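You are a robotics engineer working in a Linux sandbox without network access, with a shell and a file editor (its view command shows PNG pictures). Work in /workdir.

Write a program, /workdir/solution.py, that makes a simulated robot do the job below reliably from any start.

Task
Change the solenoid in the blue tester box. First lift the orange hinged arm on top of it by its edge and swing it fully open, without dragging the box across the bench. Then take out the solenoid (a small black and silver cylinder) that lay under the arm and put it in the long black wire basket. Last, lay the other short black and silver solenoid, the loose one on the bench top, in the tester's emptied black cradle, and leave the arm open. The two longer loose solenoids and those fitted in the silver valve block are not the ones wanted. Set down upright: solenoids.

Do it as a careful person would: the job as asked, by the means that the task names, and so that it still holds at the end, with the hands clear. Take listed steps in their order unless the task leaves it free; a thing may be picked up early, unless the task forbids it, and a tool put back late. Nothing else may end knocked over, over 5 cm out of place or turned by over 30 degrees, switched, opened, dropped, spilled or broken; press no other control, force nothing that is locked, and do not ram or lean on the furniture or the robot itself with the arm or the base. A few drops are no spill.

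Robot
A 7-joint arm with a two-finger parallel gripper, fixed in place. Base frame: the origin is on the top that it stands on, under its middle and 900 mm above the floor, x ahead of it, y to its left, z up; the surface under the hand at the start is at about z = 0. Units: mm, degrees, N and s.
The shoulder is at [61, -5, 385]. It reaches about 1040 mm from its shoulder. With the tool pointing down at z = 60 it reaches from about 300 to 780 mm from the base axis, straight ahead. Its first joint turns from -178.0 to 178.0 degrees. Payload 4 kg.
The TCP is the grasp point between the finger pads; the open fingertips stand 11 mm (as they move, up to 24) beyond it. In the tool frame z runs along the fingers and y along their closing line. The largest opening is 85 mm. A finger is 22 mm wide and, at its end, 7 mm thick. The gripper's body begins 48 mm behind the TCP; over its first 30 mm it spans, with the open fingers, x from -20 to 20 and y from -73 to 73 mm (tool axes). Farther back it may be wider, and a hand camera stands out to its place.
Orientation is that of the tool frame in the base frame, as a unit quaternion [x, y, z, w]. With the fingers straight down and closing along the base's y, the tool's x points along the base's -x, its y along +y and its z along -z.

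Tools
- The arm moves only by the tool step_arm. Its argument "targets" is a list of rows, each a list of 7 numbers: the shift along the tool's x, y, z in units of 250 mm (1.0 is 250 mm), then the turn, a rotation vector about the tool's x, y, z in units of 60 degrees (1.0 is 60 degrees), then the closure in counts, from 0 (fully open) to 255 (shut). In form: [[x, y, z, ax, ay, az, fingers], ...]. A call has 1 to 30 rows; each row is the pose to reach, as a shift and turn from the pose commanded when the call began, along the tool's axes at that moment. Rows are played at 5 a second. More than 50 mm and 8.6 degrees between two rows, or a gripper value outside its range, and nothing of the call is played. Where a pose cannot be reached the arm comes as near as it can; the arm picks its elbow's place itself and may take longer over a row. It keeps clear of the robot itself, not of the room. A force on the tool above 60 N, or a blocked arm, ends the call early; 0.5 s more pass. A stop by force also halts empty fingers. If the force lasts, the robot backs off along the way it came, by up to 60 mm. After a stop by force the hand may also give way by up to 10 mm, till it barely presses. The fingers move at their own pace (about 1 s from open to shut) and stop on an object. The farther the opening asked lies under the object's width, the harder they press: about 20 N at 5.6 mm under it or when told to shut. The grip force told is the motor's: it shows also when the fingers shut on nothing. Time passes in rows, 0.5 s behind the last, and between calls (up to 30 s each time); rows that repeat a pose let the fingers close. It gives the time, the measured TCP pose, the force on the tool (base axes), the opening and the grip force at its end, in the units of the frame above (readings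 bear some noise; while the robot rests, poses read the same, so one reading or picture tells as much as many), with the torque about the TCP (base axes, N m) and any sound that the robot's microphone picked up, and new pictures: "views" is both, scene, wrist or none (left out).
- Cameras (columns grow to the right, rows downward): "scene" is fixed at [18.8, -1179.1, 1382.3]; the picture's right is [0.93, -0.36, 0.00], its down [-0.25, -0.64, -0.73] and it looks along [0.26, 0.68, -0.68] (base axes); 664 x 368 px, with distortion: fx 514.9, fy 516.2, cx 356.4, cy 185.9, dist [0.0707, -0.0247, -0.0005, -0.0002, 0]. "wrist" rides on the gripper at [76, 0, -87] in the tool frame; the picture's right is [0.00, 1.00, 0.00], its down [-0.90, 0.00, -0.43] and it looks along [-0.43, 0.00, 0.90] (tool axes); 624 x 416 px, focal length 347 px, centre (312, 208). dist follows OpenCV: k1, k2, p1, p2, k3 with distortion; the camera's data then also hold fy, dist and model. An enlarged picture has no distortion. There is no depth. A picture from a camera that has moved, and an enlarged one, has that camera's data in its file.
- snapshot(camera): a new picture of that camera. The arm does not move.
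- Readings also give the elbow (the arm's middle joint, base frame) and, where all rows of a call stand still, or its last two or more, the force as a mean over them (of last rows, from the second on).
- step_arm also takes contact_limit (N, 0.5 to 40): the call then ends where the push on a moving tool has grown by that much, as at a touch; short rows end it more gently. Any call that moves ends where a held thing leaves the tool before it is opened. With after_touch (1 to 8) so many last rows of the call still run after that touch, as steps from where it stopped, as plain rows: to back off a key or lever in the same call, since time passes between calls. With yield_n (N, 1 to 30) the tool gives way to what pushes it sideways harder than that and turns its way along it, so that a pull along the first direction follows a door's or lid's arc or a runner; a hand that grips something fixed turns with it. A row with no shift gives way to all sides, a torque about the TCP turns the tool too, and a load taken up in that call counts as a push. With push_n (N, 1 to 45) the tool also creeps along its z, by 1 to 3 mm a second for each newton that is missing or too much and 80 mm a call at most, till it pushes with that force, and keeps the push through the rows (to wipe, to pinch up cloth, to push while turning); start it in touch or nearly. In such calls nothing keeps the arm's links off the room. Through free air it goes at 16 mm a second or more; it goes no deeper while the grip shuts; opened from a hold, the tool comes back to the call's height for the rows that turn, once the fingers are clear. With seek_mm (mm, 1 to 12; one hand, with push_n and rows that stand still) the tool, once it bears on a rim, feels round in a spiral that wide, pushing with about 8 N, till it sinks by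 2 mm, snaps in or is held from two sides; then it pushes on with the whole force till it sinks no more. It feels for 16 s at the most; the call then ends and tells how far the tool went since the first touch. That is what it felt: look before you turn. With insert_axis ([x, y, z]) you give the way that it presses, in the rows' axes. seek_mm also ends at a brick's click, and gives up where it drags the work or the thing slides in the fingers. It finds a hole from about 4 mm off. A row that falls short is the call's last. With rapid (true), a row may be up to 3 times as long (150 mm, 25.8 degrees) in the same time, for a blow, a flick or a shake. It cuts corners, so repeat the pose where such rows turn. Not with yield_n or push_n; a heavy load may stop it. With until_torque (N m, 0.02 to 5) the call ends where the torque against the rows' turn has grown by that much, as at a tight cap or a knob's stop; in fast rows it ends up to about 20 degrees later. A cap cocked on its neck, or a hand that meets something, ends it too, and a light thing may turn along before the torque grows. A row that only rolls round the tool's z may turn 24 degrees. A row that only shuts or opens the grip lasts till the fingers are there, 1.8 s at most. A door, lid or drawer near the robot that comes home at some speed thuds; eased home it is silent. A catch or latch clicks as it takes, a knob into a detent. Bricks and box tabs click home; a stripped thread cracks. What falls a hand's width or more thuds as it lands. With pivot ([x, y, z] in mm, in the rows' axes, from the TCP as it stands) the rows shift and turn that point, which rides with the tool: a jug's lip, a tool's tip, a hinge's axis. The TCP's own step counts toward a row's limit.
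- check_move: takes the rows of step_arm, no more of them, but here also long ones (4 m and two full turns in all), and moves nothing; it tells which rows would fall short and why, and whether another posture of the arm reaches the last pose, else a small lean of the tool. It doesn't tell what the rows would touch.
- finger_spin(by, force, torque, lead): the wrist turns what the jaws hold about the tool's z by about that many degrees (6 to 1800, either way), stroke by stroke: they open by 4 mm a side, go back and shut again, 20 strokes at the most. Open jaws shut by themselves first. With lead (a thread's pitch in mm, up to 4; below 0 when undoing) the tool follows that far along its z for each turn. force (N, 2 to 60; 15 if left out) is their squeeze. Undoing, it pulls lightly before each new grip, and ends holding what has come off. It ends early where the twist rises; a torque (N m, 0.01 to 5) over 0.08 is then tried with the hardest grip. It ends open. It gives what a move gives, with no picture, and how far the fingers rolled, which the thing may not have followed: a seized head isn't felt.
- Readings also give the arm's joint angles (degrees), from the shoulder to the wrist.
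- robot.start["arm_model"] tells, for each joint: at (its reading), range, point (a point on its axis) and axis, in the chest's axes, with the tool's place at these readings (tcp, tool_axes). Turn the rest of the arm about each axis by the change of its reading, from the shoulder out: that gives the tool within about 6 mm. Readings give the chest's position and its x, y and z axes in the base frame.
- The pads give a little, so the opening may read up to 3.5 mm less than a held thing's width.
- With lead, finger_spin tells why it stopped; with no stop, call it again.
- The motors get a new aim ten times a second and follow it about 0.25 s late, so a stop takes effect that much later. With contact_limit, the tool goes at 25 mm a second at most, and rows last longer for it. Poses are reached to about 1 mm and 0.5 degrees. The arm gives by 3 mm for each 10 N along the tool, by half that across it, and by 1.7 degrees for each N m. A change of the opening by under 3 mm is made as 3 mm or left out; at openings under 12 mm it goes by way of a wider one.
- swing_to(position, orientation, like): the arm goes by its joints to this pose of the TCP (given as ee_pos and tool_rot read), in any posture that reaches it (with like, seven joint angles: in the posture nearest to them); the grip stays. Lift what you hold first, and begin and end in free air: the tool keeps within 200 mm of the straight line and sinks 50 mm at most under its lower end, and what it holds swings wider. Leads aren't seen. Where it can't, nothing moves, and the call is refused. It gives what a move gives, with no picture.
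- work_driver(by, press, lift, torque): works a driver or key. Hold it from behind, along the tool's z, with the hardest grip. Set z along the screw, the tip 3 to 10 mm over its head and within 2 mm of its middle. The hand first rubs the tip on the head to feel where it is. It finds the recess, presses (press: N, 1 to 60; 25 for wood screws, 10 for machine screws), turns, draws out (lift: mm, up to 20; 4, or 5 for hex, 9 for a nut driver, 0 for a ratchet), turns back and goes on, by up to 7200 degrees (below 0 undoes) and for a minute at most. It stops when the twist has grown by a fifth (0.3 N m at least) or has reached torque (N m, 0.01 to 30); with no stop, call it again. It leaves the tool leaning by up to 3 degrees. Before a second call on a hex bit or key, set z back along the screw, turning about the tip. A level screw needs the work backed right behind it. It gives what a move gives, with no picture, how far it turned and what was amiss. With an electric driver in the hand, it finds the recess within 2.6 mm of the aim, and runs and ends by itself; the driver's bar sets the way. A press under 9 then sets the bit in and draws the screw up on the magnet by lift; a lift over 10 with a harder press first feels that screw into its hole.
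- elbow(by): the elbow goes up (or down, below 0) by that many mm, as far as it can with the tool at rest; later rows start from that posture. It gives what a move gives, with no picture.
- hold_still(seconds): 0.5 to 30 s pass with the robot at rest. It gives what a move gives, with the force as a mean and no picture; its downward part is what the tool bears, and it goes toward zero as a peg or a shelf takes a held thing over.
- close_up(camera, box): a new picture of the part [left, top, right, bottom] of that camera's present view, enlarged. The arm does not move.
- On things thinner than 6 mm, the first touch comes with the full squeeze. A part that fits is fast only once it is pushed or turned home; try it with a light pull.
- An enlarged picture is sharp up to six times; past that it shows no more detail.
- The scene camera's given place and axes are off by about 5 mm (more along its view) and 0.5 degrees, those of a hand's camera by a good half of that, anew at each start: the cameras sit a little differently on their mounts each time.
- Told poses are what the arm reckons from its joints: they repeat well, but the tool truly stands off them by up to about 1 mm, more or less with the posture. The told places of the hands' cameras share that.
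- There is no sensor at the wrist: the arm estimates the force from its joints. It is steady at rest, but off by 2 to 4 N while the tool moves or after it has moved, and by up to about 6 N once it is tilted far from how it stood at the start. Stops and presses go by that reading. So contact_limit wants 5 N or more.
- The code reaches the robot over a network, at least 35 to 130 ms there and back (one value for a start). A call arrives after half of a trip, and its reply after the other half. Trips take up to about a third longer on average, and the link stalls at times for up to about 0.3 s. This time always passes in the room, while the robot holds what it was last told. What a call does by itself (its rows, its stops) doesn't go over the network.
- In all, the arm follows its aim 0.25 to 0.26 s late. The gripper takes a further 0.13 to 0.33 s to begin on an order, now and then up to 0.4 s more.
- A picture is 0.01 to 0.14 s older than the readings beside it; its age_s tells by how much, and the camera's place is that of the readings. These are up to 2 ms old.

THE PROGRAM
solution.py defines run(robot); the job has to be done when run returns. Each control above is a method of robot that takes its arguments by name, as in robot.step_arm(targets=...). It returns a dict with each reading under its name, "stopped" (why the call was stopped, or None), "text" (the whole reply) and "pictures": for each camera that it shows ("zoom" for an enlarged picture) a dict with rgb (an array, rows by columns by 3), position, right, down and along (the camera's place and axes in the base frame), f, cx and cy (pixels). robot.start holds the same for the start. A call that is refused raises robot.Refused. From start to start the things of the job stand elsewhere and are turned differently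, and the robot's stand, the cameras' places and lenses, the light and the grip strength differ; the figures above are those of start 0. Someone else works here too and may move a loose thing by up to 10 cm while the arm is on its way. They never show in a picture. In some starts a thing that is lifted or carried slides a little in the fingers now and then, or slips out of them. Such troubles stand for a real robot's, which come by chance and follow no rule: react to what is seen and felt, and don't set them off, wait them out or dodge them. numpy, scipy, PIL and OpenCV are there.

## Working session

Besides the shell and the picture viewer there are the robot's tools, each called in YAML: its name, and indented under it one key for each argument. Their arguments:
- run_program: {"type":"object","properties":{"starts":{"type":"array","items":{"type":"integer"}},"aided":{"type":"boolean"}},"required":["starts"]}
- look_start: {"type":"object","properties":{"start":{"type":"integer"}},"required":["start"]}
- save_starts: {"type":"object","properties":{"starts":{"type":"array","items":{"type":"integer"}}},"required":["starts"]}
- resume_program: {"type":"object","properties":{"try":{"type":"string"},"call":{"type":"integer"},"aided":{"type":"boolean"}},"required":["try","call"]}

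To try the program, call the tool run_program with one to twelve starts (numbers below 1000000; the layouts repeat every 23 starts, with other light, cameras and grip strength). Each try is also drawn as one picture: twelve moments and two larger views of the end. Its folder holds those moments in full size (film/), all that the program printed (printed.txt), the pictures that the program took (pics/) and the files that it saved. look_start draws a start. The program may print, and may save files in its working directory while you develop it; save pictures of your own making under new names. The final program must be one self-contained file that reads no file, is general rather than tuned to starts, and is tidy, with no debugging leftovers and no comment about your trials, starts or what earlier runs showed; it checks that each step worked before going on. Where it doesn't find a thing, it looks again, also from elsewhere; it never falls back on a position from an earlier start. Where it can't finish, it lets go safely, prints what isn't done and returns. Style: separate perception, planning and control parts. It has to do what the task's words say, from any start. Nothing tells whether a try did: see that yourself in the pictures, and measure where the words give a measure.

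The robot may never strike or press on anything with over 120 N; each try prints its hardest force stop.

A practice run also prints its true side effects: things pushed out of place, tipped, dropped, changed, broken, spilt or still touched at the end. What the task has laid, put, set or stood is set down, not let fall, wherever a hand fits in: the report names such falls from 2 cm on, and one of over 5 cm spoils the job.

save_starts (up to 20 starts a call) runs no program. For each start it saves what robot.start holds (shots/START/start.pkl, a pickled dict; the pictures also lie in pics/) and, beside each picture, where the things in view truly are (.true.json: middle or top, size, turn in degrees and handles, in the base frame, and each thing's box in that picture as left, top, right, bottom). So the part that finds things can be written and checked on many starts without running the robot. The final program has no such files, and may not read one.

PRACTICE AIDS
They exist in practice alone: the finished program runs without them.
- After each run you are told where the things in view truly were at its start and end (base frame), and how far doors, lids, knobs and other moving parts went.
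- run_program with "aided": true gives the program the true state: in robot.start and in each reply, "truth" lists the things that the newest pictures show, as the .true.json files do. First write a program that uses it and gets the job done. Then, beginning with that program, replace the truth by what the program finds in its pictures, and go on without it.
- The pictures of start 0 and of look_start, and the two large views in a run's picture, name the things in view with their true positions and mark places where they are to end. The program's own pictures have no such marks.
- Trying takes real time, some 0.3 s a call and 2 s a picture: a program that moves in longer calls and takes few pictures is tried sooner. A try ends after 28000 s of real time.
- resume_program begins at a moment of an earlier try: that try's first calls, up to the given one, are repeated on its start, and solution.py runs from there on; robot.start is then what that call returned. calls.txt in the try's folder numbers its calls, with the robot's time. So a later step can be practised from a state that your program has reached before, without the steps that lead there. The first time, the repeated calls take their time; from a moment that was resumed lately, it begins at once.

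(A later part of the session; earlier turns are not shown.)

```bash
cd /workdir/dev; wc -l p*.py; cat p5_plan.py
```

```text
   231 p0_head.py
   136 p1_view.py
   168 p2_tester.py
    97 p3_basket.py
   321 p4_sol.py
   650 p5_plan.py
   199 p6_control.py
   530 p7_job.py
  2332 total
# ======================================================================================
# Planning
# ======================================================================================

TRAVEL_HEIGHT = 250.0


class Kinematics:
    """The arm in its elbow-up posture, with the upper arm untwisted."""
    LIMITS = np.array([172, 122, 170, 143, 170, 114, 171])
    STRETCH_MARGIN, LEAST_WRIST_BEND = 5.0, 10.0

    def __init__(self, start):
        model = start["arm_model"]
        chest = Pose(np.array(start["chest position"]), np.array(start["chest axes"]).T)
        joints = chest.to_world(model["point"] + [model["tcp"]])
        self.shoulder = np.append(joints[0, :2], joints[1, 2])
        self.upper, self.fore, self.hand = (np.linalg.norm(joints[k + 2] - joints[k]) for k in (1, 3, 5))
        self.stretch = self.upper + self.fore - self.STRETCH_MARGIN

    def bearing(self, point):
        return azimuth(point - self.shoulder)

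    def radius(self, point):
        return np.linalg.norm((point - self.shoulder)[:2])

    def polar(self, bearing, radius, z):
        return self.shoulder * [1, 1, 0] + heading(bearing) * radius + UP * z

    def joints(self, tool):
        """Joint angles for a tool pose; None if it is out of reach or close to a limit."""
        wrist = tool.p - self.hand * tool.R[:, 2] - self.shoulder
        distance = np.linalg.norm(wrist)
        if not abs(self.upper - self.fore) < distance <= self.stretch:
            return None
        elbow = np.arccos((distance ** 2 - self.upper ** 2 - self.fore ** 2) / (2 * self.upper * self.fore))
        lift = np.arccos(wrist[2] / distance) - np.arctan2(self.fore * np.sin(elbow), self.upper + self.fore * np.cos(elbow))
        rest = (turn(UP, azimuth(wrist)) @ turn(Y, np.degrees(lift + elbow))).T @ tool.R @ np.diag([-1, -1, 1])
        angles = np.array([azimuth(wrist), np.degrees(lift), 0, np.degrees(elbow), -azimuth(rest[:, 2]),
                           np.degrees(np.arccos(np.clip(rest[2, 2], -1, 1))), -azimuth([-rest[2, 0], rest[2, 1]])])
        return angles if (np.abs(angles) <= self.LIMITS).all() and angles[5] >= self.LEAST_WRIST_BEND else None

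    def reaches(self, *tools):
        return all(self.joints(tool) is not None for tool in tools)

    def spin(self, tool):
        """The tool's turn about its own z, from where its x points away from the shoulder."""
        return self.to_polar(tool)[5]

    def to_polar(self, tool):
        """A pose as [bearing, radius, z] of the wrist, the lean (2) and the spin; none of them wraps in use."""
        wrist = tool.p - self.hand * tool.R[:, 2]
        local = turn(UP, -self.bearing(wrist)) @ tool.R
        lean = unit(np.cross(-UP, local[:, 2])) * np.degrees(np.arccos(np.clip(-local[2, 2], -1, 1)))
        spin = azimuth(Rotation.from_rotvec(-lean, degrees=True).apply(local[:, 0]))
        return np.array([self.bearing(wrist), self.radius(wrist), wrist[2], lean[0], lean[1], spin])

    def from_polar(self, values):
        bearing, radius, z, lean_x, lean_y, spin = values
        R = turn(UP, bearing) @ Rotation.from_rotvec([lean_x, lean_y, 0], degrees=True).as_matrix() @ pointing_down(spin)
        return Pose(self.polar(bearing, radius, z) + self.hand * R[:, 2], R)

    def raised(self, tool, z):
        """The tool brought up to this height, drawn towards the shoulder as far as the arm's reach asks."""
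        tool = tool.at_height(max(z, tool.p[2]))
        wrist = tool.p - self.hand * tool.R[:, 2] - self.shoulder
        excess = np.linalg.norm(wrist[:2]) - np.sqrt(max((self.stretch - 1) ** 2 - wrist[2] ** 2, 0))
        return tool.moved(-max(excess, 0) * heading(azimuth(wrist)))

    def home(self, bearing):
        return Pose(self.polar(bearing, 380, 400), pointing_down(bearing))

    def route(self, start, goal):
        """Poses from start to goal at travel height that keep the wrist within its turn.
        They run straight, except where they have to go round the base."""
        first, last = (self.to_polar(self.raised(tool, TRAVEL_HEIGHT)) for tool in (start, goal))
        stages = np.linspace(first, last, 13)
        swept = np.sin(np.radians(np.linspace(0, np.clip(abs(last[0] - first[0]), 1, 160), 13)))
        stages[:, 1] = np.maximum(swept[-1] / (swept[::-1] / first[1] + swept / last[1]), min(first[1], last[1], 430))
        return [*map(self.from_polar, stages), goal]


def in_steps(start, waypoints, mm, degrees):
    """Evenly paced poses through the waypoints, at most `mm` and `degrees` apart, slower at both ends."""
    poses = [start, *waypoints]
    lengths = [max(np.linalg.norm(b.p - a.p) / mm, angle_between(a.R, b.R) / degrees, 1e-6) for a, b in zip(poses, poses[1:])]
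    marks = np.concatenate([[0], np.cumsum(lengths)])
    count = int(np.ceil(marks[-1]))
    pace = np.ones(count) if count < 4 else np.concatenate([[0.5], np.ones(count - 1), [0.5]])
    steps = []
    for mark in np.cumsum(pace) / pace.sum() * marks[-1]:
        k = min(np.searchsorted(marks, mark), len(lengths))
        a, b, share = poses[k - 1], poses[k], (mark - marks[k - 1]) / lengths[k - 1]
        swing = Rotation.from_rotvec(Rotation.from_matrix(a.R.T @ b.R).as_rotvec() * share).as_matrix()
        steps.append(Pose(a.p + (b.p - a.p) * share, a.R @ swing))
    return steps


@dataclass(frozen=True)
class Fork:
    """The fingers as a loose fork round the orange arm's free edge, beside its knob."""
    skew: float
    OPENING, BESIDE_KNOB, BITE = 40.0, 30.0, 12.0

    def at(self, angle, depth=BITE, gap=0.0):
        """The tool in the tester's frame, with the edge `depth` inside the fork and `gap` off the lower finger."""
        lean = turn(X, np.interp(angle, (40, Tester.ARM_OPEN), (30, -5))) @ pointing_down(0)
        edge = Tester.arm_points([self.BESIDE_KNOB, Tester.ARM_LENGTH, -Tester.ARM_HALF_THICKNESS], angle)
        R = lean @ turn(Y, -self.skew)
        return Pose(edge + lean[:, 2] * depth - R[:, 2] * Hand.fingertip(self.OPENING) - R[:, 1] * (self.OPENING / 2 - gap), R)

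    def path(self, angle):
        """From before the edge at this angle, onto it, and round to just short of the arm's stop."""
        sweep = [self.at(each) for each in np.linspace(angle, Tester.ARM_OPEN - 3, 27)]
        return [self.at(angle, -25, 3), self.at(angle, self.BITE - 1, 3), *sweep]


@dataclass(frozen=True)
class Grip:
    """A way to hold a solenoid."""
    centre: float         # along the solenoid, midway between the pads
    width: float
    hold: float           # from the TCP out to the solenoid's axis
    across: bool = False  # whether the fingers close across its axis, not along it
    play: float = 14.0    # how much wider than that they open

    @staticmethod
    def by_ends(kind, depth):
        """The hand can lean far to either side, and so roll the solenoid upright. The fingers reach `depth` past its axis."""
        return Grip(kind.middle[0], kind.length, Hand.fingertip(kind.length) - depth)

    @staticmethod
    def by_shoulders(kind):
        """By the can's two faces, above the nozzle: less firm, but the solenoid hangs out beyond the fingertips."""
        width = kind.FRONT - kind.back
        return Grip(kind.FRONT - width / 2, width, Hand.fingertip(width) + kind.NOZZLE_RADIUS + 1)

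    @staticmethod
    def by_block(kind):
        """An upright solenoid hangs out farther still like this."""
        return Grip(0.0, kind.BLOCK_LENGTH, Hand.fingertip(kind.BLOCK_LENGTH) + kind.RADIUS + 1)

    @staticmethod
    def by_can(kind, depth, play=14.0):
        """For a solenoid with an end that the fingers cannot get at."""
        return Grip(-18.5, 2 * kind.RADIUS, Hand.fingertip(2 * kind.RADIUS) - depth, True, play)

    @staticmethod
    def by_nozzle(kind):
        """For a solenoid that stands on its back."""
        return Grip(kind.FRONT + 3, 2 * kind.NOZZLE_RADIUS, Hand.fingertip(2 * kind.NOZZLE_RADIUS), True, 18.0)

    @property
    def opening(self):
        return self.width + self.play

    def held(self, side, lean):
        """The solenoid's pose in the tool frame, with the hand leaning about its axis; `side` says which way round."""
        R = turn(UP, 90 * self.across) @ turn(Y, lean) @ np.column_stack([side * Y, side * X, -UP])
        return Pose(UP * self.hold - R[:, 0] * self.centre, R)

    def tools(self, pose, side, rows):
        """Origins and axes of the tool on a lying solenoid, for rows of [twist about the vertical, tip towards
        the nozzle, lean about the axis, offset along the pads]. A finger on the nozzle's side keeps its depth."""
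        level, square = pose.turned(X, -roll_of(pose)), self.held(side, 0).inverse()
        pivot = X * (self.centre + (0 if self.across else self.width / 2))
        swings = Rotation.from_euler("ZYX", rows[:, :3] * [1, -1, 1], degrees=True).as_matrix()
        arms = square.p - pivot + rows[:, 3:] * (X if self.across else Y)
        return level.to_world(pivot + np.einsum("nij,nj->ni", swings, arms)), level.R @ swings @ square.R

    def misfit(self, row):
        """A cost for pads that do not close squarely on the solenoid."""
        return 4 * np.abs(row[0]) + (0.2 if self.across else 2.5) * np.abs(row[1]) + 3 * np.abs(row[3])

    def held_after(self, pose, side, row):
        """The solenoid's pose in the tool frame once the pads have squared it up."""
        p, R = self.tools(pose, side, np.array([row * [0, self.across, 1, 1]]))
        return Pose(p[0], R[0]).inverse() * pose


@dataclass(frozen=True)
class SetDown:
    """A way into the basket: waypoints from above the rim down, and the gap left under the solenoid."""
    path: list
    gap: float
    pitch: float
    lean: float

    def moved(self, shift):
        return replace(self, path=[pose.moved(shift) for pose in self.path])


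@dataclass(frozen=True)
class Grasp:
    grip: Grip
    tool: Pose
    held: Pose
    set_down: SetDown = None

    def following(self, planned, seen):
        """Carried over to a slightly different pose of the solenoid, keeping the hand's lean."""
        swing = turn(UP, Rotation.from_matrix(seen.R @ planned.R.T).as_rotvec(degrees=True)[2])
        centre = X * self.grip.centre
        return replace(self, tool=Pose(seen.to_world(centre) + swing @ (self.tool.p - planned.to_world(centre)),
                                       swing @ self.tool.R))


@dataclass(frozen=True)
class Stroke:
    """A fingertip's way over the back of a lying can, which rolls along under it at half the pace."""
    opening: float
    start: Pose
    end: Pose
    PRESS = 4.0

    @staticmethod
    def tools(kind, level, distance, opening, side, rows):
        """Strokes that roll a can this far along its y, for rows of [twist, tip, lean, place on the can (2)].
        An open hand uses the finger towards -x of the frame that `level` is given in.

        Returns the tool's origins at the start and the end, its axes, and by how much the contact is amiss."""
        gap, tip = opening / 2, Hand.fingertip(opening)
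        face = lattice(np.linspace(-11, 11, 9), -side * np.linspace(gap if opening else -7, gap + 7, 5), [tip])
        bulge = lattice((-11, 11), -side * np.array([gap if opening else -13, gap + 13]), [tip - 6])
        R = Rotation.from_euler("ZYX", rows[:, :3], degrees=True).as_matrix() @ pointing_down(90 * side)
        places = np.pad(rows[:, 3:], ((0, 0), (0, 1)))
        on_can = (np.vstack([face, bulge]) - face.mean(0)) @ R.transpose(0, 2, 1) @ level.R + places[:, None]
        x, y, z = np.moveaxis(on_can[:, :len(face)], -1, 0)
        origins, faults = [], [on_can[..., 0].max(1) - kind.COPPER_TABS[..., 0].min() + 1]
        for share in (0, 1):
            aside = np.abs(y + distance * (share - 0.5)) + 3 * np.maximum(kind.back + 3 - x, 0)
            heights = np.sqrt(np.maximum(kind.RADIUS ** 2 - aside ** 2, 0)) - np.maximum(aside - kind.RADIUS, 0) - z
            middles = places + distance * (2 * share - 0.5) * Y + heights.max(1)[:, None] * UP
            origins.append(level.to_world(middles) - R @ face.mean(0))
            faults.append(aside[np.arange(len(rows)), heights.argmax(1)] - kind.RADIUS / 2)
        return origins, R, faults


def lift_over_rim(positions, orientations, boxes, margin):
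    """How far each tool pose (in the basket's frame) has to rise for these boxes to pass down clear of the walls."""
    rings = [rectangle_outline(Basket.HALF_LENGTH + out, Basket.HALF_WIDTH + out, Basket.RIM, 6)
             for out in (-1 - margin, Basket.WIRE + margin)]
    hooks = lattice((-162, 162), (-40, -33, 33, 40), [Basket.RIM])
    rim = np.vstack(rings + [hooks])
    rim = rim[np.abs(rim[:, 0] - positions[:, 0].mean()) < 140 + np.ptp(positions[:, 0]) / 2]
    starts = ((rim - positions[:, None]) @ orientations).astype(np.float32)
    upward = np.where(np.abs(orientations[:, None, 2]) < 1e-4, 1e-4, orientations[:, None, 2]).astype(np.float32)
    lift = np.full(len(positions), -np.inf)
    for low, high in np.asarray(boxes, np.float32):
        one, other = (low - starts) / upward, (high - starts) / upward
        near, far = np.minimum(one, other), np.maximum(one, other)
        enter = np.maximum(np.maximum(near[..., 0], near[..., 1]), near[..., 2])
        leave = np.minimum(np.minimum(far[..., 0], far[..., 1]), far[..., 2])
        lift = np.maximum(lift, np.where(enter < leave, -enter, -np.inf).max(1, initial=-np.inf))
    return lift


class Workplace:
    """What is known of the tester and the basket, and the poses planned from that."""
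    MOST_LEAN, ROOM_BEHIND, WORK_RADIUS = 50.0, 270.0, 720.0

    def __init__(self, arm):
        self.arm, self.tester, self.basket = arm, None, None

    def near_end_first(self, basket):
        """The basket's pose with its x running away from the robot or to the robot's right."""
        return basket if basket.R[:, 0] @ heading(self.arm.bearing(basket.p) - 45) > 0 else basket.turned(UP, 180)

    # ---- where things lie ----

    def in_work_area(self, points):
        """Round the tester, on this side of its wall, and within the hand's reach."""
        x, y, _ = np.moveaxis(self.tester.to_local(points), -1, 0)
        from_base = np.hypot(points[..., 0], points[..., 1])
        return (np.hypot(x, y) < self.WORK_RADIUS) & (y < self.ROOM_BEHIND + 45) & (from_base > 150) & (from_base < 900)

    def has_room_for_basket(self, points):
        """Round the tester but clear of it and of its wall, and within the arm's reach."""
        x, y, _ = np.moveaxis(self.tester.to_local(points), -1, 0)
        from_tester, from_base = np.hypot(x, y), np.hypot(points[..., 0], points[..., 1])
        round_tester = (from_tester > 170) & (from_tester < self.WORK_RADIUS) & (y < self.ROOM_BEHIND)
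        return round_tester & (from_base > 400) & (from_base < 1150)

    def in_basket(self, points):
< truncated lines 295-431 >
... self.in_basket(tool.p) else tool.moved(UP * 50)

    def admits(self, tool, grip):
        return (self.arm.reaches(tool, self.above(tool))
                and all(self.hand_is_clear(tool, opening) for opening in (grip.opening, grip.width)))

    # ---- opening the tester ----

    def plan_opening(self, angle):
        """The fork's path from this opening angle on; None if the robot cannot reach all of it."""
        paths = ([self.tester * pose for pose in Fork(skew).path(angle)] for skew in (22, 11, 0))
        return next((path for path in paths if self.arm.reaches(*path)), None)

    # ---- into the cradle ----

    def cradle_poses(self, held):
        """Tool poses that lay a solenoid held like this in the cradle: (cost, tool), cheapest first.
        One that is held end on is set on its back's rim, half way over."""
        end, pitch, roll = lattice((0, 180), (0, -45), range(-180, 180, 5)).T
        axes = self.tester.R @ Rotation.from_euler("ZYX", np.column_stack([end, pitch, roll]), degrees=True).as_matrix()
        lean = np.degrees(np.arccos(np.clip(-axes[:, 2] @ held.R[2], -1, 1)))
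        costs = 4 * np.abs(roll) + 10 * np.abs(pitch) + 0.3 * lean + 3 * np.maximum(lean - 35, 0) + end / 36
        heights = heading(np.abs(pitch))[:, :2] @ (Solenoid.RADIUS, NEW.length / 2)
        for index in np.argsort(costs):
            for gap in (0.5, 3.0, 6.0) if lean[index] <= self.MOST_LEAN else ():
                middle = self.tester.to_world(UP * (Tester.CRADLE_FLOOR + heights[index] + gap))
                yield costs[index], Pose(middle - axes[index] @ NEW.middle, axes[index]) * held.inverse()

    def plan_laying(self, grip, held):
        """(cost, tool) of the best way into the cradle; the tool is None if there is none."""
        return next((option for option in self.cradle_poses(held) if self.admits(option[1], grip)), (np.inf, None))

    def grasps(self, kind, pose):
        """Ways to take a solenoid as it lies: (cost, grasp)."""
        free_lean = 35 if self.over_tester(pose.p) else 20  # off the tester, things unseen may stand close by
        leans, can_leans, can_tips = range(-50, 51, 5), range(-25, 26, 5), (0, -10, 10, -25, 25, -40, 40)
        for (extra, grip, *angles), side in itertools.product((
                (0, Grip.by_ends(kind, 9), [0], [0], leans),
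                (8, Grip.by_ends(kind, 7), [0], [0], leans),
                (16, Grip.by_ends(kind, 5), range(-12, 13, 6), range(-10, 16, 5), leans),
                (110, Grip.by_shoulders(kind), range(-12, 13, 6), range(0, 16, 5), leans),
                (150, Grip.by_can(kind, 5), (0, -10, 10), can_tips, can_leans),
                (150, Grip.by_can(kind, 5, play=28), (-22, 22, -35, 35), can_tips, can_leans),
                (260, Grip.by_can(kind, 2), (0, -10, 10), can_tips, can_leans)), (1, -1)):
            rows = lattice(*angles, [0])
            for row, tool in zip(rows, map(Pose, *grip.tools(pose, side, rows))):
                slant = np.degrees(np.arccos(np.clip(-tool.R[2, 2], -1, 1)))
                yield (extra + grip.misfit(row) + 0.3 * slant + 5 * max(slant - free_lean, 0)
                       + 0.2 * max(abs(self.arm.spin(tool)) - 120, 0)), Grasp(grip, tool, grip.held_after(pose, side, row))

    def grasps_on_end(self, kind, pose):
        """Ways to take a standing solenoid; best with the fingers to either side of its block."""
        grip = Grip.by_nozzle(kind)
        for spin, slant in lattice(range(-180, 180, 15), range(-20, 21, 10)):
            R = pointing_down(azimuth(pose.R[:, 2]) + spin) @ turn(Y, slant)
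            tool = Pose(pose.to_world(X * (grip.centre + 0.2 * abs(slant))) - R[:, 2] * grip.hold, R)
            yield 2 * abs(slant) + abs(wrap(spin, 180)), Grasp(grip, tool, tool.inverse() * pose)

    def grasps_in_basket(self, kind, pose):
        """The hand only just fits into the basket, so here each way to take a solenoid is searched for."""
        roll = roll_of(pose)
        ways = [(0, Grip.by_ends(kind, 3), (-14, -8, -40, -7), (14, 22, 40, 7)),
                (40, Grip.by_shoulders(kind), (-20, -4, -40, -9), (20, 22, 40, 9)),
                (80, Grip.by_can(kind, 3, play=36), (-45, -40, -40, -6), (45, 40, 40, 8))]
        if abs(roll) < 70:
            ways.append((100, Grip.by_block(kind), (-22, -5, max(roll - 48, -40), -9), (22, 16, min(roll + 48, 40), 9)))
        for (extra, grip, lowest, highest), side in itertools.product(ways, (1, -1)):

            def score(rows):
                p, R = grip.tools(self.basket.inverse() * pose, side, rows)
                excess = np.maximum.reduce([self.lowest_in_basket(grip, p, R, Hand.boxes(grip.opening), 1.5) - p[:, 2],
                                            self.overreach(p, R), (lowest - rows).max(1), (rows - highest).max(1)])
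                return -grip.misfit(rows.T) - 60 * np.maximum(excess, 0)

            for start in (-15, 15):
                row, value = evolve(score, (0, 5, start, 0), np.subtract(highest, lowest) / 4, 14, 120)
                if value > -grip.misfit(row) - 30:
                    tool = Pose(*(values[0] for values in grip.tools(pose, side, row[None])))
                    yield extra - value, Grasp(grip, tool, grip.held_after(pose, side, row))

    def plan_grasp_for_cradle(self, kind, pose, missed):
        """The grasp from which the solenoid can be laid in the cradle most nearly upright, unlike any that missed."""
        grasps = self.grasps_on_end if stands_on_end(pose) else self.grasps_in_basket if self.in_basket(pose.p) else self.grasps
        options = [(cost + 120 * sum(is_near(grasp.tool, tool, 15, 25) for tool in missed), grasp)
                   for cost, grasp in grasps(kind, pose)]
        best, best_cost = None, np.inf
        for cost, grasp in sorted(options, key=lambda option: option[0]):
            if cost >= best_cost:
                break
            if cost + next(self.cradle_poses(grasp.held), [np.inf])[0] < best_cost and self.admits(grasp.tool, grasp.grip):
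                cost += self.plan_laying(grasp.grip, grasp.held)[0]
                if cost < best_cost:
                    best, best_cost = grasp, cost
        DEBUG('grasp', best_cost, best and best.grip.width, best and self.arm.to_polar(best.tool)[3:])
        return best

    # ---- into the basket ----

    def lowest_in_basket(self, grip, positions, orientations, boxes, margin):
        """For tool poses in the basket's frame: the least height with the fingers off the floor and the boxes off the rim."""
        pads = np.vstack([corners(box) for width in (grip.width, grip.opening) for box in Hand.fingers(width)[[0, 1, 4, 5]]])
        return np.maximum(Basket.FLOOR + 1.5 - (orientations[:, 2] @ pads.T).min(1),
                          positions[:, 2] + lift_over_rim(positions, orientations, boxes, margin))

    def overreach(self, positions, orientations):
        """For tool poses in the basket's frame: how far the arm's stretch or the wrist's turn would be exceeded."""
        wrists = positions - self.arm.hand * orientations[:, :, 2] - self.basket.to_local(self.arm.shoulder)
        spins = wrap(azimuth(orientations[:, :, 0].T) - azimuth(wrists.T))
        return np.maximum(np.linalg.norm(wrists, axis=1) - self.arm.stretch + 1, (np.abs(spins) - 164) / 5)

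    def plan_set_down(self, kind, grip, held, any_roll=False):
        """The hand is about as wide as the basket and the arm near full stretch: search place, turn and lean
        for the least fall, well clear of the basket's end.

        With any_roll the grasp is still to be chosen, and will make up for the lean."""
        entry_shift, entry_height, half_way = -20 * X, Basket.RIM + 35, 80.0
        axis = held.to_world([[kind.back, 0, 0], [kind.FRONT, 0, 0]])
        body = np.array([axis.min(0) - [13, 0, 12], axis.max(0) + [13, 0, 12]])
        boxes = np.vstack([Hand.boxes(grip.opening), [body]])

        def judge(rows):
            R = Rotation.from_euler("ZYX", rows[:, 2:], degrees=True).as_matrix() @ pointing_down(-90)
            p = np.column_stack([rows[:, :2], np.zeros(len(rows))]) - R[:, :, 2] * grip.hold
            rise, solenoid_up = R[:, 2], R[:, 2] @ held.R
            resting = Basket.FLOOR - (rise @ axis.T).min(1) + kind.RADIUS * np.sqrt(1 - solenoid_up[:, 0] ** 2)
            p[:, 2] = np.maximum(resting, self.lowest_in_basket(grip, p, R, boxes, 3.0))
            gap, pitch = p[:, 2] - resting, np.abs(rows[:, 3])
            roll = 0 if any_roll else np.abs(np.degrees(np.arctan2(solenoid_up[:, 1], solenoid_up[:, 2])))
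            entry = p + entry_shift + UP * (entry_height - resting - gap + grip.hold)[:, None]
            overreach = np.max([self.overreach(place, R) for place in (p, p + UP * half_way, entry)], 0)
            cost = (gap * (1 + pitch / 15) + 0.35 * pitch + 0.08 * np.abs(rows[:, 4]) + 0.05 * np.abs(rows[:, 2])
                    + 0.3 * roll + 2 * np.maximum(roll - 3, 0) + 5 * np.maximum(overreach, 0)
                    + 10 * np.maximum(np.abs(rows[:, 1]) - 28, 0) + 0.2 * np.maximum(np.abs(rows[:, 0]) - 70, 0))
            return cost, gap, p, R, entry

        random, best_row, best_cost = np.random.default_rng(0), None, np.inf
        for middle in ([-80, -10, 0, -3, 2], [-75, 10, 0, -12, 14]):
            spread = np.array([20, 10, 6, 8, 8])
            for _ in range(12):
                rows = middle + spread * random.standard_normal((160, 5))
                costs = judge(rows)[0]
                elite = rows[np.argsort(costs)[:16]]
                middle, spread = elite.mean(0), 0.4 * spread + 0.75 * elite.std(0)
                if costs.min() < best_cost:
                    best_row, best_cost = elite[0], costs.min()
        _, gap, p, R, entry = (values[0] for values in judge(best_row[None]))
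        path = [self.basket * Pose(place, R) for place in (entry, p + UP * half_way, p)]
        DEBUG('set-down', grip.width, best_row, gap, best_cost)
        return SetDown(path, gap, abs(best_row[3]), best_row[4]) if self.arm.reaches(*path) else None

    def plan_grasp_for_basket(self, kind, pose):
        """The firmest grasp of an upright solenoid in the cradle that leaves no more than a short fall in the basket.
        The camera faces away from the open arm."""
        side = 1 if (pose.R[:, 0] @ self.tester.R[:, 0]) < 0 else -1
        for grip, longest_fall in ((Grip.by_ends(kind, 8), 4.5), (Grip.by_ends(kind, 5), 5.5), (Grip.by_block(kind), 35)):
            plan = self.plan_set_down(kind, grip, grip.held(side, 0), any_roll=True)
            if plan is not None and plan.gap + plan.pitch / 3 <= longest_fall:
                held = grip.held(side, plan.lean)
                return Grasp(grip, pose * held.inverse(), held, plan)
        return None

    # ---- righting a solenoid that has fallen into the basket ----

    def fit_stroke(self, kind, level, distance):
        """The stroke that best keeps to the basket's walls and the arm's reach; None if none does."""
        best, least_excess = None, 4.0
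        for opening, side in itertools.product((0, Hand.WIDEST, 60), (1, -1)):
            fingers = np.vstack([corners(box) for box in Hand.fingers(opening)])

            def excess(rows):
                origins, R, faults = Stroke.tools(kind, level, distance, opening, side, rows)
                faults = [3 * fault for fault in faults] + [np.abs(rows[:, :3]).max(1) - 38]
                for p in origins:
                    points = fingers @ R.transpose(0, 2, 1) + p[:, None]
                    faults += [Basket.beyond_walls(points).max(1), Basket.FLOOR + Stroke.PRESS - points[..., 2].min(1),
                               0.7 * lift_over_rim(p, R, Hand.boxes(opening)[8:], 1.5), 3 * self.overreach(p, R)]
                return np.maximum(faults, 0).sum(0) + 0.01 * np.abs(rows[:, :3]).sum(1)

            row, value = evolve(lambda rows: -excess(rows), (0, 0, 0, -16, 0), (8, 8, 10, 4, 4), 14, 90)
            DEBUG('  stroke', np.degrees(distance / 12), opening, side, row, -value)
            origins, R, _ = Stroke.tools(kind, level, distance, opening, side, row[None])
            start, end = (self.basket * Pose(p[0], R[0]) for p in origins)
            if -value < least_excess and self.arm.reaches(start, end, self.above(start), self.above(end)):
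                best, least_excess = Stroke(opening, start, end), -value
            if least_excess < 0.8:
                break
        return best

    def plan_stroke(self, kind, pose):
        """The longest stroke towards upright that there is room for; None if there is none.
        A solenoid that is over on its side falls back there unless it is rolled a good way."""
        local, roll = self.basket.inverse() * pose, roll_of(pose)
        level = Pose.flat(*local.p[:2], local.yaw, Basket.FLOOR + kind.RADIUS)
        for angle in (33,) if abs(roll) < 45 else (63, 33) if abs(roll) < 75 else (102, 78, 54):
            distance = np.sign(roll) * np.radians(angle) * kind.RADIUS
            flank = level.to_world(lattice((kind.back, kind.FRONT), [distance + np.sign(roll) * kind.RADIUS], [0]))
            stroke = Basket.beyond_walls(flank) @ (0.5, 0.5) < 3 and self.fit_stroke(kind, level, distance)
            if stroke:
                return stroke
        return None

    def drawn_closer(self):
        """The workplace with the basket drawn towards the shoulder, as far as it keeps clear of the tester."""
        closer, towards = copy.copy(self), -heading(self.arm.bearing(self.basket.p))
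        outline = self.basket.to_world(rectangle_outline(Basket.HALF_LENGTH, Basket.HALF_WIDTH, 0, 5))
        clear = lambda way: not self.over_tester(outline + towards * way, (Tester.HALF_LENGTH + 18, Tester.HALF_DEPTH + 18)).any()
        closer.basket = self.basket.moved(towards * max(itertools.takewhile(clear, range(0, 101, 10)), default=0))
        return closer

    def plan_rim_grasp(self, shift):
        """The tool on the basket's nearer long side, as nearly in line with its middle as the reach allows; or None."""
        near = self.basket.to_local(self.arm.shoulder)
        in_line, y = Basket.HALF_WIDTH * near[0] / max(abs(near[1]), 1), np.copysign(Basket.HALF_WIDTH, near[1])
        rows = sorted(lattice(range(-130, 1, 10), range(-35, 36, 5)), key=lambda row: abs(row[0] - in_line) + 3 * abs(row[1]))
        for x, lean in rows:
            tool = self.basket * Pose(np.array([x, y, Basket.RIM - 8]), pointing_down(0)).turned(Y, lean)
            if self.arm.reaches(*(tool.moved(way + rise) for way in (0, shift) for rise in (0, 50 * UP))):
                return tool
        return None


@functools.lru_cache(maxsize=None)
def hand_points(opening):
    """Points that fill the hand, closely on the fingers."""
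    boxes = Hand.boxes(opening)
    steps = np.where(boxes[:, 1, 2] > 0, 4.0, 14.0)
    return np.vstack([lattice(*[np.linspace(low, high, int((high - low) / step) + 2) for low, high in box.T])
                      for box, step in zip(boxes, steps)])
```

```bash
cd /workdir/dev; cat p7_job.py
```

```text
# ======================================================================================
# The job
# ======================================================================================

class Finder:
    """Takes the cameras to where things can be seen, and keeps the workplace up to date."""

    def __init__(self, arm, place):
        self.arm, self.place = arm, place

    def wide_views(self):
        """The fixed camera's view, then both cameras' from a row of high poses."""
        yield self.arm.look("scene")
        for pose in self.place.survey_poses():
            self.arm.travel(pose)
            yield self.arm.look("wrist")
            yield self.arm.look("scene")

    # ---- the tester ----

    def measure_tester(self):
        plate_middle = Tester.arm_points([0, Tester.ARM_LENGTH / 2, Tester.ARM_HALF_THICKNESS], 0)
        for view in self.wide_views():
            rough = find_tester(view)
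            if rough is None:
                continue
            self.arm.swing(self.place.overview(rough.to_world(plate_middle)))
            rough = find_tester(self.arm.look("wrist")) or rough
            point, pictures = rough.to_world(plate_middle), []
            for pose in self.place.calibration_poses(point):
                self.arm.move([pose])
                pictures.append(self.arm.close_up("wrist", point, 70).picture)
            tester, error, misfit = calibrate_on_tester(pictures, rough)
            DEBUG('tester', tester.p[:2], tester.yaw, error, misfit)
            if misfit < 0.6:
                self.place.tester, self.arm.camera_error = tester, error
                return
        raise Failure("the tester was not found")

    def views_of_tester(self):
        for pose in (self.place.view_of(self.place.tester.p, self.arm.mount), self.place.overview(self.place.tester.p)):
            self.arm.travel(pose)
            yield self.arm.look("wrist")

    def opening_angle(self):
        """Of the orange arm, seen from above. The tester is followed if it has been shifted."""
        for view in self.views_of_tester():
            tester = refit_tester(view, self.place.tester, half_hidden=True) or self.place.tester
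            angle, overlap = arm_angle(view, tester)
            DEBUG('arm', angle, overlap)
            if overlap > 0.55:
                self.place.tester = tester
                return angle
        raise Failure("the tester's orange arm is no longer to be seen")

    def angle_from_beside(self):
        """Of the orange arm, with the hand close to its edge."""
        angle, overlap = arm_angle(self.arm.look("wrist"), self.place.tester)
        DEBUG('arm beside', angle, overlap)
        if overlap < 0.6:
            raise Setback("the orange arm is no longer where it was")
        return angle

    def follow_cradle(self):
        """Take up any shift of the open tester, seen from where the hand is or, if that hides it, from above."""
        for view in itertools.chain([self.arm.look("wrist")], self.views_of_tester()):
            tester = refit_tester(view, self.place.tester)
            if tester is not None:
                self.place.tester = tester
                return
        raise Failure("the tester's cradle is no longer to be seen")

    # ---- the basket ----

    def measure_basket(self):
        known, area = [self.place.basket] if self.place.basket else [], self.place.has_room_for_basket
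        guesses = (guess for view in self.wide_views() for guess in guess_baskets(view, area, self.place.tester.p))
        for guess in itertools.chain(known, guesses):
            for _ in range(2):
                pose = self.place.view_of_basket(self.place.near_end_first(guess), self.arm.mount)
                if pose is None:
                    break
                self.arm.travel(pose)
                view = self.arm.look("wrist")
                fits = (fit_basket(view, each) for each in [guess] + guess_baskets(view, area, guess.p))
                basket = next(filter(None, fits), None)
                if basket is None:
                    break
                if np.linalg.norm(basket.p - guess.p) < 50:
                    self.place.basket = self.place.near_end_first(basket)
                    return
                guess = basket
        raise Failure("the wire basket was not found")

    def basket_is_in_place(self):
        """From just above the basket: is it where it was measured? Takes up what error there is."""
        seen = refit_basket(self.arm.look("wrist"), self.place.basket, self.arm.tool.p)
        self.place.basket = seen or self.place.basket
        return seen is not None

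    # ---- the solenoids ----

    def matcher_at(self, point, radius):
        return SolenoidMatcher(self.arm.close_up("wrist", point, radius), point)

    def search(self, camera, kind, point, radius):
        """A likely sighting within `radius` of a point, from where the camera stands; None if there is none."""
        view = self.arm.close_up(camera, self.place.resting(point), radius + 38)
        places = self.place.resting(disc(point, radius, 3))
        seen = search_solenoid(view, kind, places, on_mesh=camera == "wrist" and np.any(self.place.in_basket(places)))
        DEBUG('fit', camera, kind.name[:3], radius, seen.pose.p, seen.pose.yaw, pitch_of(seen.pose), roll_of(seen.pose), seen.score)
        if seen.score < Sighting.LIKELY:
            return None
        if self.place.in_basket(seen.pose.p):
            return seen if kind is OLD else None
        return seen if stands_on_end(seen.pose) or not seen.is_the_other_kind() else None

    def best_places(self, camera, kind, points, radius):
        """Where close-ups round these points show something like this solenoid, best first."""
        found = []
        for seen in filter(None, (self.search(camera, kind, point, radius) for point in points)):
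            found.append(seen.without_views())
            if seen.score > Sighting.SURE + 3:
                break
        return [seen.pose.p for seen in best_of(found, 2)]

    def likely_places(self, kind, hint):
        """Places worth a close look: first at and round the hint, if there is one, then all over the work area."""
        if hint is not None:
            yield hint
            for pose, middle, radius in self.place.search_views(hint, self.arm.mount):
                self.arm.travel(pose)
                changes = small_changes(self.arm.look("scene"), self.arm.first_views["scene"], self.place.in_work_area, hint)
                yield from self.best_places("scene", kind, changes, 24)
                view = self.arm.look("wrist")
                tiles = [tile for tile in disc(middle, radius, 70) if shows_black(view, self.place.resting(disc(tile, 60, 3)))]
                yield from self.best_places("wrist", kind, tiles, 50)
        for view in self.wide_views():
            things = small_things(view, self.place.in_work_area)
            yield from self.best_places("wrist" if view.hand else "scene", kind, things, 24)

    def inspect(self, kind, point):
        """A sighting near a point, from above and, if it may be rolled and can be seen so, from both sides; or None."""
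        above = self.place.view_of(point, self.arm.mount)
        if above is None or not self.place.arm.reaches(above):
            return None
        self.arm.travel(above)
        seen = self.search("wrist", kind, point, 35)
        if seen is None or seen.plainly_upright or stands_on_end(seen.pose) or self.place.in_basket(seen.pose.p):
            return seen
        matchers = []
        for pose in self.place.side_views(seen.pose):
            self.arm.travel(pose)
            matchers.append(self.matcher_at(seen.pose.to_world(kind.middle), 50))
        if matchers:
            seen = seen.triangulated(matchers)
            DEBUG('sides', len(matchers), seen.pose.p, seen.pose.yaw, pitch_of(seen.pose), roll_of(seen.pose), seen.score)
        return seen if seen.score > Sighting.LIKELY else None

    def is_beyond_doubt(self, seen):
        """The basket's mesh lowers every score, so less is asked there."""
        if self.place.in_basket(seen.pose.p):
            return seen.score > Sighting.LIKELY + 2
        return seen.score > Sighting.SURE + 3

    def locate(self, kind, hint):
        """The first sighting that is beyond doubt or, when all has been searched, the best of the others.
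        A weak one counts only near the hint, since other parts on the bench look much the same."""
        doubtful = []
        for point in self.likely_places(kind, hint):
            if all(np.linalg.norm((point - seen.pose.p)[:2]) > 15 for seen in doubtful):
                seen = self.inspect(kind, point)
                if seen is not None:
                    if self.is_beyond_doubt(seen):
                        return seen
                    doubtful.append(seen.without_views())
        credible = [seen for seen in doubtful if seen.score > Sighting.SURE - 2
                    or hint is not None and np.linalg.norm((seen.pose.p - hint)[:2]) < 250]
        if not credible:
            raise Failure(f"the {kind.name} was not found")
        return best_of(credible, 1)[0]

    def confirm(self, seen):
        """The sighting made more exact by a look from just above, if the solenoid is still there."""
        matcher = self.matcher_at(seen.pose.to_world(seen.kind.middle), 45)
        now = replace(seen, matchers=(matcher,)).refined(0.9).refined(0.4)
        DEBUG('confirm', now.pose.p, now.pose.yaw, pitch_of(now.pose), roll_of(now.pose), now.score)
        if now.score < Sighting.LIKELY - 4 or not is_near(now.pose, seen.pose, 8, 25):
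            raise Setback(f"the {seen.kind.name} is no longer where it was")
        now = replace(now, matchers=(*seen.matchers, matcher)).refined(0.6).refined(0.4)
        DEBUG('  joint', now.pose.p, now.pose.yaw, pitch_of(now.pose), roll_of(now.pose), now.score)
        return now.settled_on(self.place.resting(now.pose.to_world(seen.kind.middle))[2] - Solenoid.RADIUS)

    def in_hand(self, kind, grasp):
        """The solenoid's pose in the tool frame: the grasp's own unless the hand camera shows that it has slid."""
        expected = self.arm.tool * grasp.held
        seen = Sighting(kind, expected, 0.0, (self.matcher_at(expected.to_world(kind.middle), 40),))
        seen = seen.refined(0.9, (1, 2.5, 3, 3, 5, 8)).refined(0.4)
        DEBUG('in hand', expected.to_local(seen.pose.p), Rotation.from_matrix(expected.R.T @ seen.pose.R).as_rotvec(degrees=True), seen.score)
        if grasp.grip != Grip.by_block(kind):  # the block, which tells the roll, is in sight
            rolled = seen.roll_fitted()
            DEBUG('   rolled', angle_between(rolled.pose.R, expected.R), rolled.score)
            seen = rolled if rolled.score > seen.score + 3 else seen
        slid = seen.slid_from(expected)
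        DEBUG('   slid', expected.to_local(slid.p))
        if seen.score < Sighting.SURE or is_near(slid, expected, 2.5, 9):
            return grasp.held
        return self.arm.tool.inverse() * slid


class Job:
    ATTEMPTS, COLLISIONS = 20, 3
    RIM_OPENING = 30.0

    def __init__(self, robot):
        self.arm = Arm(robot)
        self.place = Workplace(self.arm.kinematics)
        self.finder = Finder(self.arm, self.place)
        self.last_seen = {OLD: None, NEW: None}
        self.taken, self.grasp, self.missed, self.fallen = None, None, [], False
        self.basket_in_doubt, self.basket_surveys = True, 0
        self.strokes_left, self.may_draw_basket, self.basket_home = 6, True, None
        self.shortcomings = []
        self.steps = [("open the orange arm", self.open_tester),
                      ("put the old solenoid in the basket", self.remove_old),
                      ("lay the new solenoid in the cradle", self.fit_new),
                      ("leave the orange arm open", self.open_tester)]

    def run(self):
        try:
            while self.steps:
                self.persist(self.steps[0][1])
                self.steps.pop(0)
        except Failure as failure:
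            print(f"Stopped, because {failure}.")
        finally:
            self.withdraw()
        left = self.shortcomings + [name for name, _ in self.steps]
        print(f"Not done: {'; '.join(left)}." if left else
              "Done: the old solenoid is in the basket, the new one in the cradle, and the orange arm is open.")

    def persist(self, step):
        """Repeat a step, which looks and then acts, until its look finds the work done."""
        trouble = "a step had no effect"
        for _ in range(self.ATTEMPTS):
            try:
                self.put_back()
                if step():
                    return
            except (Setback, *FIT_ERRORS) as setback:
                trouble = str(setback)
                if self.arm.collisions >= self.COLLISIONS:
                    break
                print(f"Trying again: {trouble}.")
                DEBUG('SETBACK', trouble)
        raise Failure(trouble)

    # ---- the steps: each returns True once it sees that its work is done ----

    def open_tester(self):
        if self.place.tester is None:
            self.finder.measure_tester()
        angle = self.finder.opening_angle()
        if angle > Tester.ARM_OPEN - 8:
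            return True
        angle = angle if angle > 10 else 0.0
        path = self.place.plan_opening(angle)
        if path is None:
            raise Failure("the orange arm is out of reach")
        self.arm.set_opening(Fork.OPENING)
        self.arm.travel(path[0].moved(UP * 40))
        try:
            closer = self.finder.angle_from_beside()
            if closer > Tester.ARM_OPEN - 6:
                return True
            if abs(closer - angle) > 10:
                raise Setback("the orange arm is no longer at the angle it had")
            self.arm.move(path[:1], 20)
            if self.arm.feel(path[1:2]) > 4:
                self.arm.move(path[:1], 10)
                raise Blocked("the fingers did not get round the orange arm's edge")
            self.arm.move(path[2:], 5.5)
        finally:
            self.arm.rise(self.arm.tool.p[2] + 70)
            self.arm.set_opening(Hand.WIDEST)
        return False

    def remove_old(self):
        if self.basket_in_doubt:
            self.finder.measure_basket()
            self.basket_in_doubt, self.basket_surveys = False, self.basket_surveys + 1
        try:
            seen = self.look_for(OLD)
        except Failure:
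            if self.last_seen[OLD] is None or not self.place.in_basket(self.last_seen[OLD]):
                raise
            self.shortcomings.append("check the old solenoid (it went into the basket, but is not to be seen there)")
            return True
        if seen.upright and self.place.in_cradle(OLD, seen.pose):
            grasp = self.place.plan_grasp_for_basket(OLD, seen.pose)
            if grasp is None:
                raise Failure("the basket is out of reach")
            self.pick(seen, grasp)
            self.set_in_basket(OLD)
            return False
        if not self.place.in_basket(seen.pose.p):
            self.bring_to_cradle(seen)
            return False
        if not seen.upright and self.right_in_basket(seen):
            return False
        if self.basket_home is not None:
            self.slide_basket(self.basket_home - self.place.basket.p)
            self.basket_home = None
            return False
        if not seen.upright:
            self.shortcomings.append("turn the old solenoid upright (it lies in the basket where the hand cannot get at it)")
        elif self.fallen:
            print("The old solenoid fell into the basket; it now lies upright there.")
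        return True

    def fit_new(self):
        seen = self.look_for(NEW)
        if not (seen.upright and self.place.in_cradle(NEW, seen.pose)):
            self.bring_to_cradle(seen)
        elif self.fallen:  # it has dropped or toppled into its place: set it down properly
            self.take(seen)
            self.put_back()
        else:
            return True
        return False

    # ---- handling a solenoid ----

    def look_for(self, kind):
        self.arm.rise(TRAVEL_HEIGHT)
        self.arm.set_opening(Hand.WIDEST)
        hint = self.last_seen[kind]
        seen = self.finder.locate(kind, self.place.tester.p if hint is None and kind is OLD else hint)
        self.last_seen[kind] = seen.pose.p
        return seen

    @contextlib.contextmanager
    def carrying(self):
        """Note where the solenoid leaves the hand, and whether it is let go or slips."""
        self.fallen = False
        try:
            yield
        except Dropped:
            self.fallen = True
            raise
        finally:
            if self.arm.held_width is None:
                self.last_seen[self.taken] = (self.arm.tool * self.grasp.held).p

    def pick(self, seen, grasp):
        """Take hold and lift, after a last look from just above unless the basket's mesh is in the way of that."""
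        self.grasp = grasp
        self.arm.set_opening(grasp.grip.opening)
        try:
            self.approach(self.place.above(grasp.tool))
            if not self.place.in_basket(seen.pose.p):
                self.grasp = grasp.following(seen.pose, self.finder.confirm(seen).pose)
            self.arm.move([self.place.above(self.grasp.tool)], 20)
            if self.arm.feel([self.grasp.tool]) > 3:
                raise Blocked(f"the fingers met something beside the {seen.kind.name}")
            self.arm.grip(grasp.grip.width)
        except Setback:
            self.missed.append(self.grasp.tool)
            self.let_go()
            raise
        self.taken, self.missed = seen.kind, []
        with self.carrying():
            self.arm.move([self.place.above(self.grasp.tool)], 12)

    def approach(self, goal):
        """Apart from the tester and the basket, what stands on the bench is unknown, so there the hand feels its way down."""
        if not (self.place.over_tester(goal.p) or self.place.in_basket(goal.p)):
            self.arm.travel(self.arm.kinematics.raised(goal, TRAVEL_HEIGHT))
            if self.arm.feel([goal], 2 * Arm.TOUCH) > 4:
                raise Blocked("the hand met something on its way down")
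        self.arm.travel(goal)

    def let_go(self):
        self.arm.set_opening(self.grasp.grip.opening)
        self.arm.move([self.place.above(self.arm.tool)], 15)

    def take(self, seen):
        grasp = self.place.plan_grasp_for_cradle(seen.kind, seen.pose, self.missed)
        if grasp is None:
            raise Failure(f"the {seen.kind.name} lies where the hand cannot take it")
        self.pick(seen, grasp)

    def bring_to_cradle(self, seen):
        """Lay the solenoid in the cradle, as nearly upright as one hold allows."""
        kind = seen.kind
        self.take(seen)
        with self.carrying():
            self.arm.travel(self.laying_pose().moved(UP * 90))
            self.finder.follow_cradle()
            self.grasp = replace(self.grasp, held=self.finder.in_hand(kind, self.grasp))
            tool = self.laying_pose()
            self.arm.travel(self.place.above(tool))
            self.arm.move([tool.moved(UP * 22)], 20)
            short = self.arm.feel([tool.moved(-UP)])
            DEBUG('cradle short', short, roll_of(tool * self.grasp.held), self.arm.reading["force"])
            if short > (8 if abs(roll_of(tool * self.grasp.held)) < 50 else 15):
                self.arm.move([self.place.above(tool)], 15)
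                raise Blocked(f"the {kind.name} met something above the cradle")
            self.arm.set_opening(self.grasp.grip.opening)
        self.fallen = abs(pitch_of(tool * self.grasp.held)) > 20
        self.let_go()

    def laying_pose(self):
        tool = self.place.plan_laying(self.grasp.grip, self.grasp.held)[1]
        if tool is None:
            raise Setback("there is no way into the cradle with this hold")
        return tool

    def set_in_basket(self, kind):
        with self.carrying():
            for offset in (0, 2.5, -2.5):
                plan = self.go_over_basket(kind).moved(self.place.basket.R[:, 1] * offset)
                try:
                    self.arm.move(plan.path[:1], 15)
                    short = self.arm.feel(plan.path[1:])
                    DEBUG('basket short', short, plan.gap, self.arm.reading["force"])
                    if short < 3 or plan.gap + short < 15:
                        self.arm.set_opening(self.grasp.grip.opening)
                        return
                finally:
                    self.arm.move([self.arm.tool] + [pose for pose in plan.path[1::-1] if pose.p[2] > self.arm.tool.p[2]], 15)
        raise Blocked("the hand found no way down into the basket")

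    def go_over_basket(self, kind):
        """Bring the held solenoid just above the rim; returns the way down, fitted to what is seen there."""
        for _ in range(3):
            grasp, planned_for = self.grasp, self.place.basket
            self.arm.travel(grasp.set_down.path[0])
            if not self.finder.basket_is_in_place() and self.basket_surveys < 3:
                self.basket_in_doubt = True
                raise Setback("the basket is no longer where it was")
            held, shift = self.finder.in_hand(kind, grasp), self.place.basket.p - planned_for.p
            if held is grasp.held and np.linalg.norm(shift) < 4:
                self.grasp = replace(grasp, set_down=grasp.set_down.moved(shift))
                return self.grasp.set_down
            plan = self.place.plan_set_down(kind, grasp.grip, held)
            if plan is None or abs(roll_of(plan.path[-1] * held)) > 9 or plan.gap > grasp.set_down.gap + 6:
                raise Setback(f"the {kind.name} cannot be set down upright with this hold")
            self.grasp = replace(grasp, held=held, set_down=plan)
        raise Setback("the basket or the hold looks different each time")

    # ---- righting a solenoid that has fallen into the basket ----

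    def remedy(self, place, seen):
        """A stroke that rolls it upright or a grasp that takes it out again; None if neither fits into the basket."""
        stroke = self.strokes_left and not stands_on_end(seen.pose) and place.plan_stroke(seen.kind, seen.pose)
        return stroke or (place.plan_grasp_for_cradle(seen.kind, seen.pose, self.missed) if len(self.missed) < 2 else None)

    def right_in_basket(self, seen):
        """Do one thing towards it, if need be drawing the basket closer for a while. False if nothing can be done."""
        remedy = self.remedy(self.place, seen)
        if isinstance(remedy, Stroke):
            self.strokes_left -= 1
            self.roll(remedy)
        elif remedy is not None:
            self.bring_to_cradle(seen)
        elif self.may_draw_basket:
            closer, self.may_draw_basket = self.place.drawn_closer(), False
            shift = closer.basket.p - self.place.basket.p
            if not shift.any() or self.remedy(closer, replace(seen, pose=seen.pose.moved(shift))) is None:
                return False
            self.basket_home = self.place.basket.p
            self.slide_basket(shift)
        else:
            return False
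        return True

    def roll(self, stroke):
        self.arm.set_opening(stroke.opening)
        self.arm.travel(self.place.above(stroke.start))
        try:
            short = self.arm.feel([stroke.start.moved(2 * UP)])
            DEBUG('stroke short', short, self.arm.reading["force"], self.arm.opening)
            if short > 5:
                raise Blocked("the hand found no way down into the basket")
            for pose in (stroke.start, stroke.end):
                self.arm.move([pose.moved(-stroke.PRESS * UP)], 2.5)
                DEBUG('pressed', self.arm.tool.p - pose.p, self.arm.reading["force"])
        finally:
            self.arm.move([self.arm.tool.moved(40 * UP), self.place.above(self.arm.tool)], 15)

    def slide_basket(self, shift):
        tool = self.place.plan_rim_grasp(shift)
        if tool is None:
            raise Setback("the basket's rim is out of reach")
        self.arm.set_opening(self.RIM_OPENING)
        self.arm.travel(tool.moved(50 * UP))
        self.basket_in_doubt = True
        try:
            if self.arm.feel([tool]) > 4:
                raise Blocked("the fingers did not get round the basket's rim")
            self.arm.grip(2 * Basket.WIRE)
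            short = self.arm.feel([tool.moved(shift)], 2 * Arm.TOUCH)
            DEBUG('slid', shift, short, self.arm.reading["force"])
        finally:
            moved = (self.arm.tool.p - tool.p) * [1, 1, 0]
            self.place.basket, self.last_seen[OLD] = self.place.basket.moved(moved), self.last_seen[OLD] + moved
            self.arm.set_opening(self.RIM_OPENING)
            self.arm.rise(Basket.RIM + 50)

    # ---- leaving things safe ----

    def put_back(self):
        """Set a solenoid that is still held down where it was taken."""
        if self.arm.held_width is not None:
            with self.carrying():
                self.arm.travel(self.place.above(self.grasp.tool))
                self.arm.feel([self.grasp.tool])
                self.arm.set_opening(self.grasp.grip.opening)
            self.let_go()

    def withdraw(self):
        with contextlib.suppress(Setback):
            self.put_back()
        with contextlib.suppress(Setback):
            self.arm.rise(TRAVEL_HEIGHT + 50)


def run(robot):
    Job(robot).run()
```

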